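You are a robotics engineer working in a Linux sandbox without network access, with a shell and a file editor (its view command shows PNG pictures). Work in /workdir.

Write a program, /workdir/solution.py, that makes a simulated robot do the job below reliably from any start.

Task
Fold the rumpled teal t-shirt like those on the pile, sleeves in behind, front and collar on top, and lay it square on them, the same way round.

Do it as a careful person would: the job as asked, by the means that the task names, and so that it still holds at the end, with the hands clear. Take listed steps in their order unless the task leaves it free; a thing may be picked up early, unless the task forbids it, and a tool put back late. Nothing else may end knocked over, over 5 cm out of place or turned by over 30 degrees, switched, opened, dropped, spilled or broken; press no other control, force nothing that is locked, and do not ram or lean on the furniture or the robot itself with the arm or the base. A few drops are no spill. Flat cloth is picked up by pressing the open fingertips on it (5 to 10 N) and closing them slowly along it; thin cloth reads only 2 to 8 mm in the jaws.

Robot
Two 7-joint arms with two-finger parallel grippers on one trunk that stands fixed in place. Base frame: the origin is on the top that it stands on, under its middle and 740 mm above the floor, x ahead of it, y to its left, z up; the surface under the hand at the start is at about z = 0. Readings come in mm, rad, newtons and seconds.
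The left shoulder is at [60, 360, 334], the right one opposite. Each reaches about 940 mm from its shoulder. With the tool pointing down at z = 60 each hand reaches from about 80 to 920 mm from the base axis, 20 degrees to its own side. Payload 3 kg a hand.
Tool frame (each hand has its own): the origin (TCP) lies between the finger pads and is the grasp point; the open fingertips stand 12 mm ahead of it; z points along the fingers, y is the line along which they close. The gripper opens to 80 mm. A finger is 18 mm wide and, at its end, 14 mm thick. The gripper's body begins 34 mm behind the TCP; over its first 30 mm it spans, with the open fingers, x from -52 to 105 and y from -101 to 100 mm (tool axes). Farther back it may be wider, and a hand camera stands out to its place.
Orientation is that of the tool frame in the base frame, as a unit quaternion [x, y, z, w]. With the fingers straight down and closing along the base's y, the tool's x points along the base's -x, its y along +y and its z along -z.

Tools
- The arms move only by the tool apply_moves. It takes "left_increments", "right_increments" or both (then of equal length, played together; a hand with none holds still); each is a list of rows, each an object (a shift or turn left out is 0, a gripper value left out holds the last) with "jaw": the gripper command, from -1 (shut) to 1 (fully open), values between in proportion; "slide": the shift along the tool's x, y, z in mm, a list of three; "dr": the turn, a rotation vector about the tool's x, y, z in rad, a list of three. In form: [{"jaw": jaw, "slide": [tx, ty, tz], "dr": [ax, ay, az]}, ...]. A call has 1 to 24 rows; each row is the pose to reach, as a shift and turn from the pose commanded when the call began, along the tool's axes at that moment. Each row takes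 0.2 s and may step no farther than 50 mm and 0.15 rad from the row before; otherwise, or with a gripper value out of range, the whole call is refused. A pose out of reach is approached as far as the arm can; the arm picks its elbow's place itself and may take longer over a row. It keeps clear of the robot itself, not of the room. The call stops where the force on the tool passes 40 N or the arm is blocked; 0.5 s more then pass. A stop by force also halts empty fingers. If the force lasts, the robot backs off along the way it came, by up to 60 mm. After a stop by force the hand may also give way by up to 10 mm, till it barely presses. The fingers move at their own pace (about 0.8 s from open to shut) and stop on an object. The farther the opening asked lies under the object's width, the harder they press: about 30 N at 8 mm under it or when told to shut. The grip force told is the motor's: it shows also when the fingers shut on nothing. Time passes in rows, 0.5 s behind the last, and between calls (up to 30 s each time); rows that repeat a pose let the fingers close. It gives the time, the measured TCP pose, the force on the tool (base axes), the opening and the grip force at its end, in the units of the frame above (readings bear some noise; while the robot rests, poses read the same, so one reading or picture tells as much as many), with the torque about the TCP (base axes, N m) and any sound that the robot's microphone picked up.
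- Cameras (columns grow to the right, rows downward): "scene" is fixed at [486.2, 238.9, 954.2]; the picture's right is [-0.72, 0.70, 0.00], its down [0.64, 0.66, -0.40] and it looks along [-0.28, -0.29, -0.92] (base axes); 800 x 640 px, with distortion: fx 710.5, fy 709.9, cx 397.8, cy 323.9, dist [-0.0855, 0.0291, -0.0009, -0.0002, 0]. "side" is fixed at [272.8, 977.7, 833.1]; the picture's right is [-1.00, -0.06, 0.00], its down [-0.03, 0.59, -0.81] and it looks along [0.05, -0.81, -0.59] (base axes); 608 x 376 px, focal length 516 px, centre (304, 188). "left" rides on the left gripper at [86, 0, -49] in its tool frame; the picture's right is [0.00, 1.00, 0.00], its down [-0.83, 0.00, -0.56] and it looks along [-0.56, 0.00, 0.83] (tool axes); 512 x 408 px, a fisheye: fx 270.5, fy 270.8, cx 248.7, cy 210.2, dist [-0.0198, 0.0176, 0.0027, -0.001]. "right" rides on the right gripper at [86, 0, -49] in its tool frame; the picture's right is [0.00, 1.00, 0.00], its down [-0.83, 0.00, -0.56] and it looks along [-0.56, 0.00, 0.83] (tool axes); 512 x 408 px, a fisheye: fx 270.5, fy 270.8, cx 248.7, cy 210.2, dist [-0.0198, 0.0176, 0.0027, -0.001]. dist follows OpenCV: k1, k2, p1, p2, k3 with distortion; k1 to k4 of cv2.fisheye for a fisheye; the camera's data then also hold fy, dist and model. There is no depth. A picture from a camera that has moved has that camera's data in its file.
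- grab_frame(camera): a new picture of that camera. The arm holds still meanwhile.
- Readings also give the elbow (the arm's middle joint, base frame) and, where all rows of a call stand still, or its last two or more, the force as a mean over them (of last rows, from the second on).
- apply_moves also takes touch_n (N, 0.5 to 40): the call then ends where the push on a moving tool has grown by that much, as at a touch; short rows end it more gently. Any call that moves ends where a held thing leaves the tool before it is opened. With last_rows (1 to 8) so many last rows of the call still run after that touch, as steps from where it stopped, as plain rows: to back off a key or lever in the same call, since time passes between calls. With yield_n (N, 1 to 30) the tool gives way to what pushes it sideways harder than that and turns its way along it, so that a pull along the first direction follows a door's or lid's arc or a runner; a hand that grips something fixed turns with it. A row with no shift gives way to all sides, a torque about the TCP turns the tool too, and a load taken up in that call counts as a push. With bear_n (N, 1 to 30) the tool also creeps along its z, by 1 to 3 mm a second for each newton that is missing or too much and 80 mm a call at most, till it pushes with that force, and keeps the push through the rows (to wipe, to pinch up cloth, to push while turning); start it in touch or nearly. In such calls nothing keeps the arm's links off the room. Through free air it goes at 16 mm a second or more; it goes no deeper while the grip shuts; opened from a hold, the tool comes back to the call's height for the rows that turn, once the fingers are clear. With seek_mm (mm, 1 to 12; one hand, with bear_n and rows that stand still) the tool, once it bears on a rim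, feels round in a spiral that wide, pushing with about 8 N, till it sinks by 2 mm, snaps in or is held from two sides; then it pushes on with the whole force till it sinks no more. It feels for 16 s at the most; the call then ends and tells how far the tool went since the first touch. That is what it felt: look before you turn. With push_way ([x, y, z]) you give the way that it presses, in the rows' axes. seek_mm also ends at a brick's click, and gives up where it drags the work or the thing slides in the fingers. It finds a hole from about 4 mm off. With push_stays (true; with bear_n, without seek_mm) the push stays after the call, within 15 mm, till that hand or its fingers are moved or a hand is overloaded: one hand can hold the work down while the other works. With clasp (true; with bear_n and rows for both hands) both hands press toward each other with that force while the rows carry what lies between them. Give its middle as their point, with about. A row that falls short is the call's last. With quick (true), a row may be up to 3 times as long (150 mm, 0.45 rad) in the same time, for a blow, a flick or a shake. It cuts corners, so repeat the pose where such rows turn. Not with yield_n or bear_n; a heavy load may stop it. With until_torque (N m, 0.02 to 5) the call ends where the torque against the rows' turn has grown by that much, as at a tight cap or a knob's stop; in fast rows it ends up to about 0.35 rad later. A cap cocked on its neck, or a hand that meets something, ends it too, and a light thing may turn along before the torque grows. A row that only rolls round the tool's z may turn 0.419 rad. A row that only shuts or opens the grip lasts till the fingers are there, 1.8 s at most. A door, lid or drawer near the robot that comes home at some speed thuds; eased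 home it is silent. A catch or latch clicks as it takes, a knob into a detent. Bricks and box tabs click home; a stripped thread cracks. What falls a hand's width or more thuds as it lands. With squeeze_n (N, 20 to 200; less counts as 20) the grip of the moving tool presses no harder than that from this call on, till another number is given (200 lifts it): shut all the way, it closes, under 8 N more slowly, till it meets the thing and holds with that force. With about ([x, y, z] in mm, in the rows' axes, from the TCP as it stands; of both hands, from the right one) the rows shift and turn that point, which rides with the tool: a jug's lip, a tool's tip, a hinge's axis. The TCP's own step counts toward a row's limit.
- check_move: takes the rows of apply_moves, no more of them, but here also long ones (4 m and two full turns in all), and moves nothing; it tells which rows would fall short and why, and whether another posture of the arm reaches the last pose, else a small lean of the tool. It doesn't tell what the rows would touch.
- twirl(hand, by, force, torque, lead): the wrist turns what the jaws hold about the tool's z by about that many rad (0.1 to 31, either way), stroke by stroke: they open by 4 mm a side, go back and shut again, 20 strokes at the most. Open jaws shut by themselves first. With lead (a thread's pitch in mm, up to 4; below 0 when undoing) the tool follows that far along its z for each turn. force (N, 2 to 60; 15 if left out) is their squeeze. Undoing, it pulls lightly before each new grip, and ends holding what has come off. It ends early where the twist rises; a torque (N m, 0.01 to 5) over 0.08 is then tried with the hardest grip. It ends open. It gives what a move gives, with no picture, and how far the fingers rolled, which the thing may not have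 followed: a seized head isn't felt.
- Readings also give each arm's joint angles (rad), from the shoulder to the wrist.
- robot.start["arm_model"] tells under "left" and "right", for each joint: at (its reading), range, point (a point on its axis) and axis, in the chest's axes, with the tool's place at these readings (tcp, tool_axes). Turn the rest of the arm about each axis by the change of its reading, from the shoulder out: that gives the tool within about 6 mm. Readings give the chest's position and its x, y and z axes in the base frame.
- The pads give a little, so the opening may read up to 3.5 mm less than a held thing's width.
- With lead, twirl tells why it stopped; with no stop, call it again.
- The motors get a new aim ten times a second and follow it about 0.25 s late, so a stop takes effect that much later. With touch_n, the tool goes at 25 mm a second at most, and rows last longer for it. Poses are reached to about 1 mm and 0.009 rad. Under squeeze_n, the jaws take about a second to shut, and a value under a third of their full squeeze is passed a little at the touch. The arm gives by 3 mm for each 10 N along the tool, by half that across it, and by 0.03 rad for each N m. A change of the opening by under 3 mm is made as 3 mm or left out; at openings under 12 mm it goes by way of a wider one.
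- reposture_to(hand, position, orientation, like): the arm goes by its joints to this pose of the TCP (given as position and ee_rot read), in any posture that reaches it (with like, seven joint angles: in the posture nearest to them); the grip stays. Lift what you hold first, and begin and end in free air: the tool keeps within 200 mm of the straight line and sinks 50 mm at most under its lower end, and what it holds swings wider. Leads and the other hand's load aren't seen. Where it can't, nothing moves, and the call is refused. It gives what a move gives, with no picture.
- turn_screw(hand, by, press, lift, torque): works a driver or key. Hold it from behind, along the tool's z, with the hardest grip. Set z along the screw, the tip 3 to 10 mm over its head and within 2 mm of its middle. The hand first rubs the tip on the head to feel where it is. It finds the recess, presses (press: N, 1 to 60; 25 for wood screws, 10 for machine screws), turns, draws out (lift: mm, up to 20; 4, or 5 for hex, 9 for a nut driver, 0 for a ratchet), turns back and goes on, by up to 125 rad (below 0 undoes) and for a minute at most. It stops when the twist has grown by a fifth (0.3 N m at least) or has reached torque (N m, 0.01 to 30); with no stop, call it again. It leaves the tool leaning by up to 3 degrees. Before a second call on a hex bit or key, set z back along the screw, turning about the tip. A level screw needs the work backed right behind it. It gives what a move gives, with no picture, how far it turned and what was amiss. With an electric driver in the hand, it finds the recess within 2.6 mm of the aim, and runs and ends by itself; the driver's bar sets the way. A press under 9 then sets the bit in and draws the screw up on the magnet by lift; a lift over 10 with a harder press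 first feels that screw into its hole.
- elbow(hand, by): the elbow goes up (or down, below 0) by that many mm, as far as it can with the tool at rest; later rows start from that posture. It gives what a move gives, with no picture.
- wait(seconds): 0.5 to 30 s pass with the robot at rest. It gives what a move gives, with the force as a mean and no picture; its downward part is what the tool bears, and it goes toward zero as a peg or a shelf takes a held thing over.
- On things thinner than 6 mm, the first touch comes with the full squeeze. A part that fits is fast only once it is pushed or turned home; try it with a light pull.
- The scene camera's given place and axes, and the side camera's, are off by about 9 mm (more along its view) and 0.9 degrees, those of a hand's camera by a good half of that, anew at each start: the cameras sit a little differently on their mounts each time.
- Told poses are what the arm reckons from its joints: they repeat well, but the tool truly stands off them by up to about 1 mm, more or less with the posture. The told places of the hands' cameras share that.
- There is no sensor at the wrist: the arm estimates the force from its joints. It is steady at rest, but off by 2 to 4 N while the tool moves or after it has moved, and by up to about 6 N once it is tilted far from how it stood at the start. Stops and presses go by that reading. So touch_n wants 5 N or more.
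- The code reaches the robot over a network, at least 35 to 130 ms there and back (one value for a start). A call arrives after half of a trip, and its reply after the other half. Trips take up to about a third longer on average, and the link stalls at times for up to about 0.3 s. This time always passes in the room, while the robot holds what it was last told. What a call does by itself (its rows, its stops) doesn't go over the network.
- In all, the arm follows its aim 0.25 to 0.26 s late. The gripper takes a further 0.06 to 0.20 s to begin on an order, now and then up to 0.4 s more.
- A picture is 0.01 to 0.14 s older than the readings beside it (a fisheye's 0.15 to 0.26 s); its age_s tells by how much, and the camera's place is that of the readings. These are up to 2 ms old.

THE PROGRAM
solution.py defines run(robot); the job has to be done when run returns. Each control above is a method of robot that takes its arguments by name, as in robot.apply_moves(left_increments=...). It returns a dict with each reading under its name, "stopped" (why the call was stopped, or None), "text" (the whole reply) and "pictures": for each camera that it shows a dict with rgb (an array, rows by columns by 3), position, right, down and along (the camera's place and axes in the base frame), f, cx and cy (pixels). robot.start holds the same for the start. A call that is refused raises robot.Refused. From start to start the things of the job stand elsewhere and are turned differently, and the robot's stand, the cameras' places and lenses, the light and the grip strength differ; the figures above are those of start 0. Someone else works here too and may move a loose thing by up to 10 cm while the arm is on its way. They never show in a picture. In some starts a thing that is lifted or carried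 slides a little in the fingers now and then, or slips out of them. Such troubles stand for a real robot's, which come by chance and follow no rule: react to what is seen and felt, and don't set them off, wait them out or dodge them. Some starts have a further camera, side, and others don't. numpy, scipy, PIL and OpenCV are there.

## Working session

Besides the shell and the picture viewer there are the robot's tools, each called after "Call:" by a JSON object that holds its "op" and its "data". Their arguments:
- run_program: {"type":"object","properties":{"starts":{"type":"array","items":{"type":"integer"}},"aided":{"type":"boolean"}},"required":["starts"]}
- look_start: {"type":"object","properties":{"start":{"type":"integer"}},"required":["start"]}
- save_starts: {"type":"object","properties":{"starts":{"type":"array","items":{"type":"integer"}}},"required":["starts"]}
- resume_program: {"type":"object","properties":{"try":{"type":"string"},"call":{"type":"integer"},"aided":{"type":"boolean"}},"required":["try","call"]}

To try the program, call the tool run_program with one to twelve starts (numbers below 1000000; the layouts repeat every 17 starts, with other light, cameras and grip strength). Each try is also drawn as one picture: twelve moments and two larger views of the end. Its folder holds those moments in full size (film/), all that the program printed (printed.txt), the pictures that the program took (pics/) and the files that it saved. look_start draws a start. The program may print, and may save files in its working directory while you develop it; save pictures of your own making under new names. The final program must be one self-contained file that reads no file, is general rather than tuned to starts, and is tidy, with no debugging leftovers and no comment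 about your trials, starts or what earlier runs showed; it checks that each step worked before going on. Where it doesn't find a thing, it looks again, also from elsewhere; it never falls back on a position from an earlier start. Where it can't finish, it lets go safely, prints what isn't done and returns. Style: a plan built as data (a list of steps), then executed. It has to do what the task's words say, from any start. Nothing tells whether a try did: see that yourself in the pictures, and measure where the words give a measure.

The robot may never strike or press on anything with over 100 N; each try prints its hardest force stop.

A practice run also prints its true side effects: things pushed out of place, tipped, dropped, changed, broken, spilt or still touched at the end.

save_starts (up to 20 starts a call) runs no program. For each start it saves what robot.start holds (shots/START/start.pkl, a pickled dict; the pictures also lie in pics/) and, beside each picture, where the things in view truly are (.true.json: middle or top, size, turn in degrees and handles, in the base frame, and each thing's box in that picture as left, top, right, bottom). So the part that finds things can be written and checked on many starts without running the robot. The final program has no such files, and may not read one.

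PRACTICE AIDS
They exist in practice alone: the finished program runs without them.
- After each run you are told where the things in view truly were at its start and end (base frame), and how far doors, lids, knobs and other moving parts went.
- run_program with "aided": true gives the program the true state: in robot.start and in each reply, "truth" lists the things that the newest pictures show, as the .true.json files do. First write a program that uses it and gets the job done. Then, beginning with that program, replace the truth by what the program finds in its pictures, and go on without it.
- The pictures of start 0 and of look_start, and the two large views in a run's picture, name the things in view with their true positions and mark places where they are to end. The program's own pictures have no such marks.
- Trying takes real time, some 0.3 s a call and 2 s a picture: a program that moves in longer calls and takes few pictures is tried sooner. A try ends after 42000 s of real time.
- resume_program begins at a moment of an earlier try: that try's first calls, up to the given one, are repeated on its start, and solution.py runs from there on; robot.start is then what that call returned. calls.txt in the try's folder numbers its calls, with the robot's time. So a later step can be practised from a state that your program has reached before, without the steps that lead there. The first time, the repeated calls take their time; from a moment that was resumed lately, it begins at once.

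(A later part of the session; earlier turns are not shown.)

View /workdir/tmp/a.png

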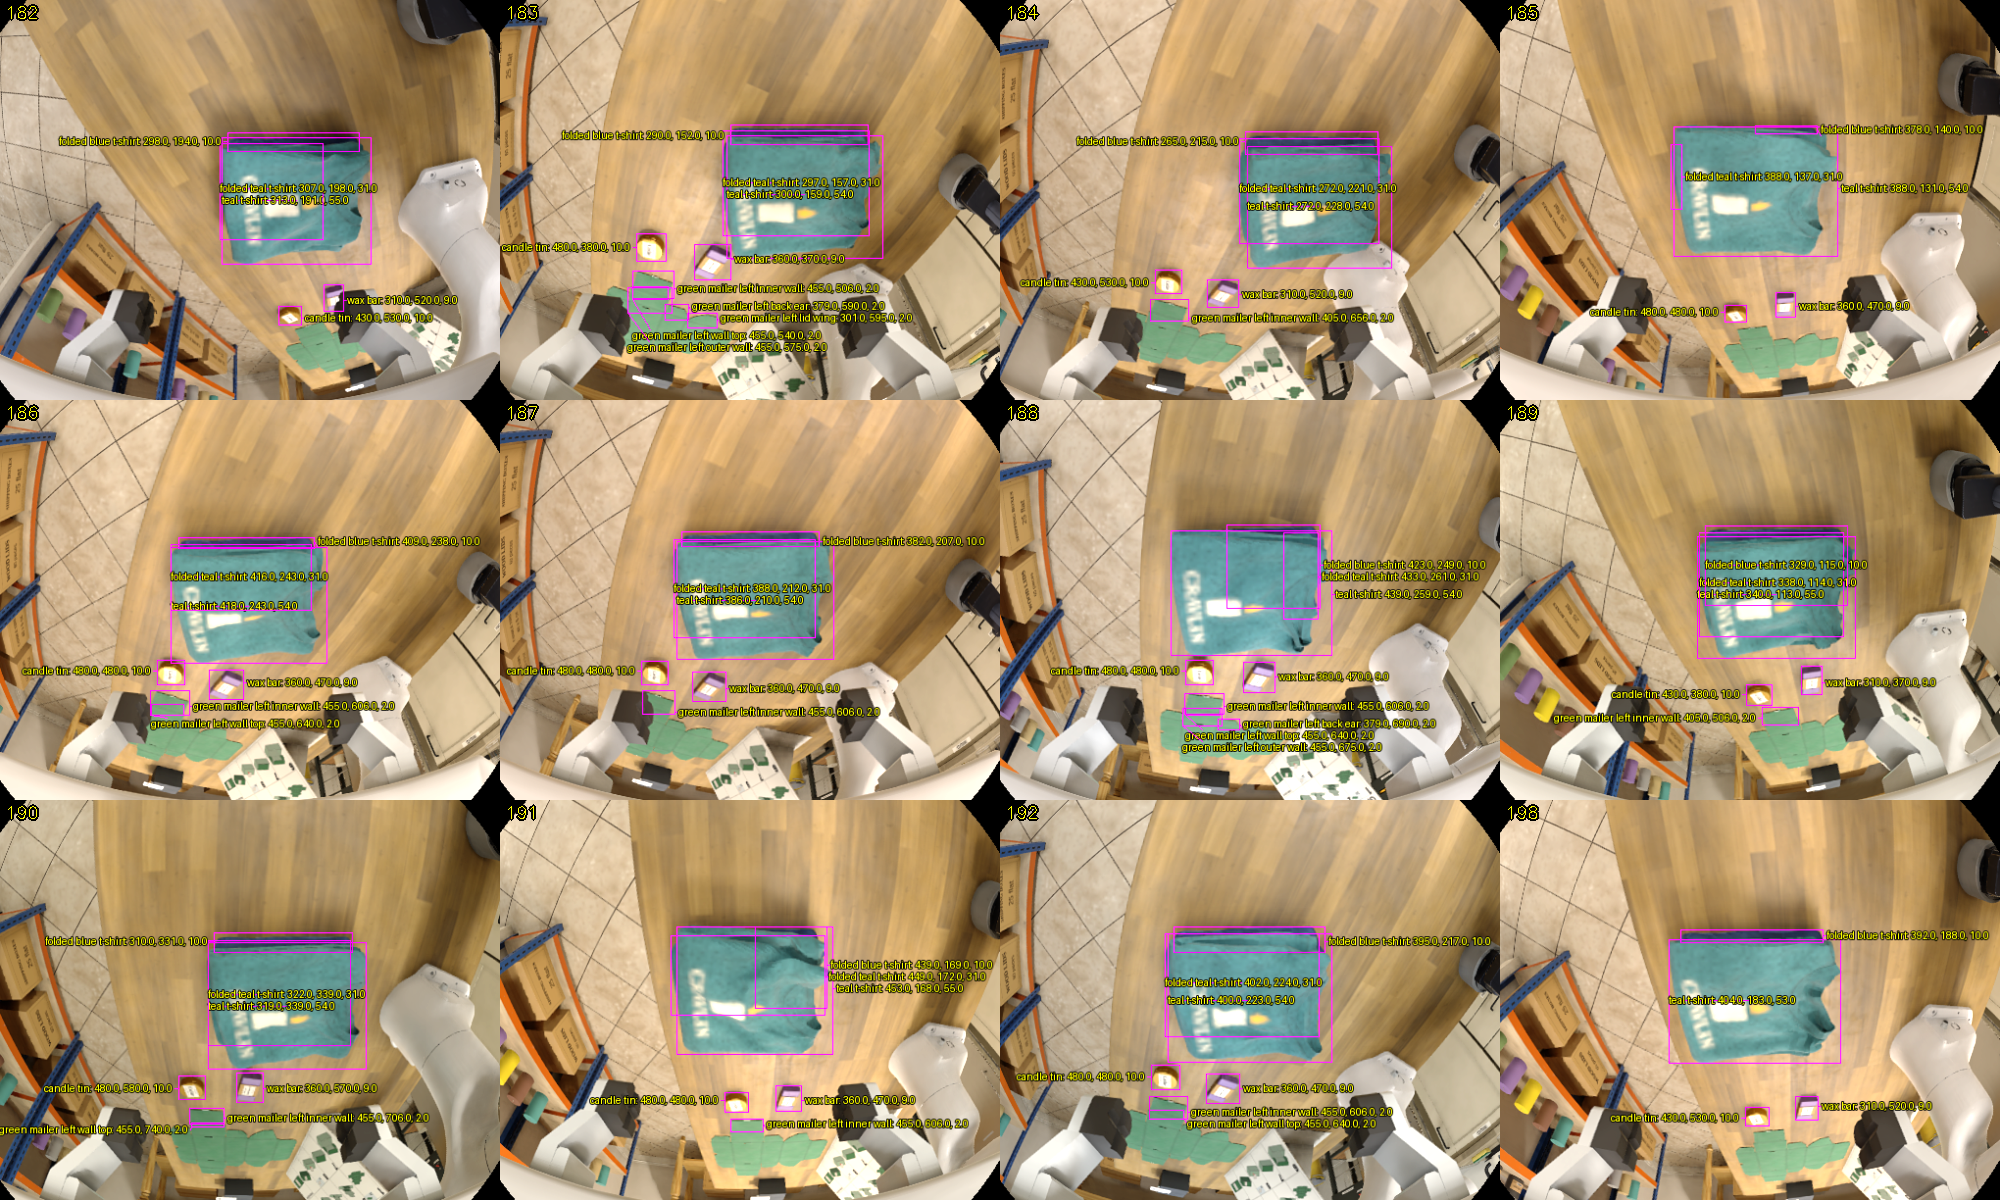

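```bash
cd /workdir && for s in 171 172 173; do echo "== $s: pictures $(grep -c grab_frame runs/028_start$s/calls.txt), presses $(grep -c bear_n runs/028_start$s/calls.txt)"; done; cut -c1-150 runs/028_start172/calls.txt | sed -n 1,82p; ls runs/028_start17[123]/pics | grep -c png; for s in 171 172 173; do ls runs/028_start$s/pics | grep left.png | tr '\n' ' '; echo; done; grep -n -E "#dbg|open\(|imwrite|truth" solution.py; python -m pyflakes solution.py 2>&1 | head
```

```text
== 171: pictures 32, presses 0
== 172: pictures 32, presses 0
== 173: pictures 32, presses 0
1 1.8 s apply_moves
2 1.9 s grab_frame
3 2.1 s grab_frame
4 3.7 s apply_moves
5 3.7 s grab_frame
6 3.8 s grab_frame
7 5.6 s apply_moves
8 5.6 s grab_frame
9 5.7 s grab_frame
10 12.1 s apply_moves
11 12.1 s grab_frame
12 12.2 s grab_frame
13 13.4 s apply_moves
14 16.6 s apply_moves
15 21.4 s apply_moves
16 25.3 s apply_moves
17 27.4 s apply_moves
18 29.0 s apply_moves
19 31.5 s apply_moves
20 31.5 s grab_frame
21 31.6 s grab_frame
22 33.4 s apply_moves
23 33.5 s grab_frame
24 33.5 s grab_frame
25 34.8 s apply_moves
26 38.0 s apply_moves
27 42.5 s apply_moves
28 46.3 s apply_moves
29 48.1 s apply_moves
30 48.8 s apply_moves
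31 50.4 s apply_moves
32 50.4 s grab_frame
33 50.5 s grab_frame
34 52.4 s apply_moves
35 52.5 s grab_frame
36 52.5 s grab_frame
37 53.8 s apply_moves
38 57.0 s apply_moves
39 60.8 s apply_moves
40 62.9 s apply_moves
41 63.7 s apply_moves
42 65.1 s apply_moves
43 65.2 s grab_frame
44 65.2 s grab_frame
45 67.7 s apply_moves
46 67.7 s grab_frame
47 67.8 s grab_frame
48 69.1 s apply_moves
49 72.8 s apply_moves
50 76.7 s apply_moves
51 76.8 s grab_frame
52 76.8 s grab_frame
53 78.5 s apply_moves
54 81.1 s apply_moves
55 82.0 s apply_moves
56 84.4 s apply_moves
57 84.4 s grab_frame
58 84.5 s grab_frame
59 86.9 s apply_moves
60 89.3 s apply_moves
61 91.8 s apply_moves
62 96.1 s apply_moves
63 96.2 s grab_frame
64 96.2 s grab_frame
65 97.5 s apply_moves
66 100.7 s apply_moves
67 102.0 s apply_moves
68 102.0 s grab_frame
69 102.1 s grab_frame
70 105.9 s apply_moves
71 108.3 s apply_moves
72 108.3 s grab_frame
73 108.4 s grab_frame
74 112.2 s apply_moves
75 114.0 s apply_moves
76 115.0 s apply_moves
77 116.6 s apply_moves
78 116.6 s grab_frame
79 116.7 s grab_frame
108
000_left.png 002_left.png 005_left.png 009_left.png 013_left.png 025_left.png 028_left.png 039_left.png 043_left.png 052_left.png 056_left.png 062_left.png 070_left.png 073_left.png 080_left.png 085_left.png 092_left.png 
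000_left.png 002_left.png 005_left.png 009_left.png 013_left.png 024_left.png 028_left.png 039_left.png 042_left.png 052_left.png 056_left.png 062_left.png 070_left.png 077_left.png 083_left.png 088_left.png 095_left.png 
000_left.png 002_left.png 005_left.png 009_left.png 013_left.png 024_left.png 028_left.png 039_left.png 042_left.png 053_left.png 056_left.png 062_left.png 070_left.png 073_left.png 082_left.png 087_left.png 094_left.png 
python3.13: No module named pyflakes
```

```bash
cd /workdir && paste <(sed -n 54,79p runs/028_start171/calls.txt) <(sed -n 54,79p runs/028_start172/calls.txt) <(sed -n 54,79p runs/028_start173/calls.txt) | column -t
```

```text
(no output)
```

```bash
cd /workdir && paste <(sed -n 54,70p runs/028_start171/calls.txt) <(sed -n 54,70p runs/028_start172/calls.txt) <(sed -n 54,70p runs/028_start173/calls.txt); python - <<'EOF'
import cv2,glob,numpy as np
ims=[]
for s,names in ((172,('08','09','10')),(173,('08','09','10'))):
    row=[]
    for f in sorted(glob.glob(f'runs/028_start{s}/film/*.png'))[8:11]:
        im=cv2.resize(cv2.imread(f),(500,400)); cv2.putText(im,f'{s} '+f.split('/')[-1],(5,20),0,0.6,(0,255,255),2); row.append(im)
    ims.append(np.hstack(row))
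cv2.imwrite('tmp/a.png',np.vstack(ims))
EOF
```

```text
54 84.0 s apply_moves	54 81.1 s apply_moves	54 83.7 s apply_moves
55 85.1 s apply_moves	55 82.0 s apply_moves	55 84.7 s apply_moves
56 87.9 s apply_moves	56 84.4 s apply_moves	56 87.6 s apply_moves
57 88.0 s grab_frame	57 84.4 s grab_frame	57 87.7 s grab_frame
58 88.2 s grab_frame	58 84.5 s grab_frame	58 87.8 s grab_frame
59 91.3 s apply_moves	59 86.9 s apply_moves	59 90.9 s apply_moves
60 91.5 s grab_frame	60 89.3 s apply_moves	60 91.0 s grab_frame
61 91.6 s grab_frame	61 91.8 s apply_moves	61 91.2 s grab_frame
62 93.0 s apply_moves	62 96.1 s apply_moves	62 92.6 s apply_moves
63 96.9 s apply_moves	63 96.2 s grab_frame	63 96.4 s apply_moves
64 98.1 s apply_moves	64 96.2 s grab_frame	64 97.2 s apply_moves
65 98.3 s grab_frame	65 97.5 s apply_moves	65 98.0 s apply_moves
66 98.4 s grab_frame	66 100.7 s apply_moves	66 98.8 s apply_moves
67 103.4 s apply_moves	67 102.0 s apply_moves	67 100.1 s apply_moves
68 105.8 s apply_moves	68 102.0 s grab_frame	68 100.2 s grab_frame
69 106.0 s grab_frame	69 102.1 s grab_frame	69 100.4 s grab_frame
70 106.2 s grab_frame	70 105.9 s apply_moves	70 105.6 s apply_moves
```

View /workdir/tmp/a.png

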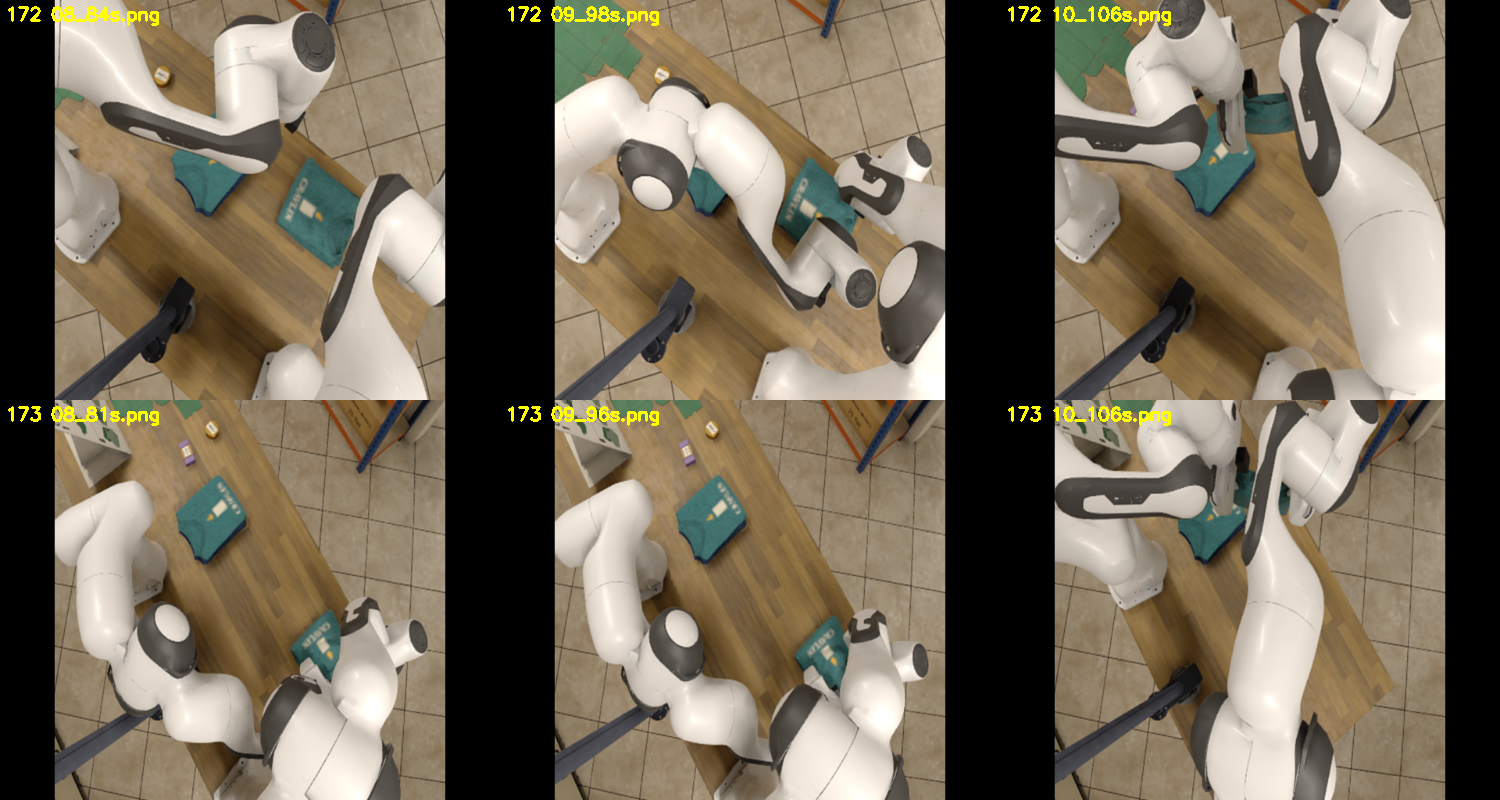

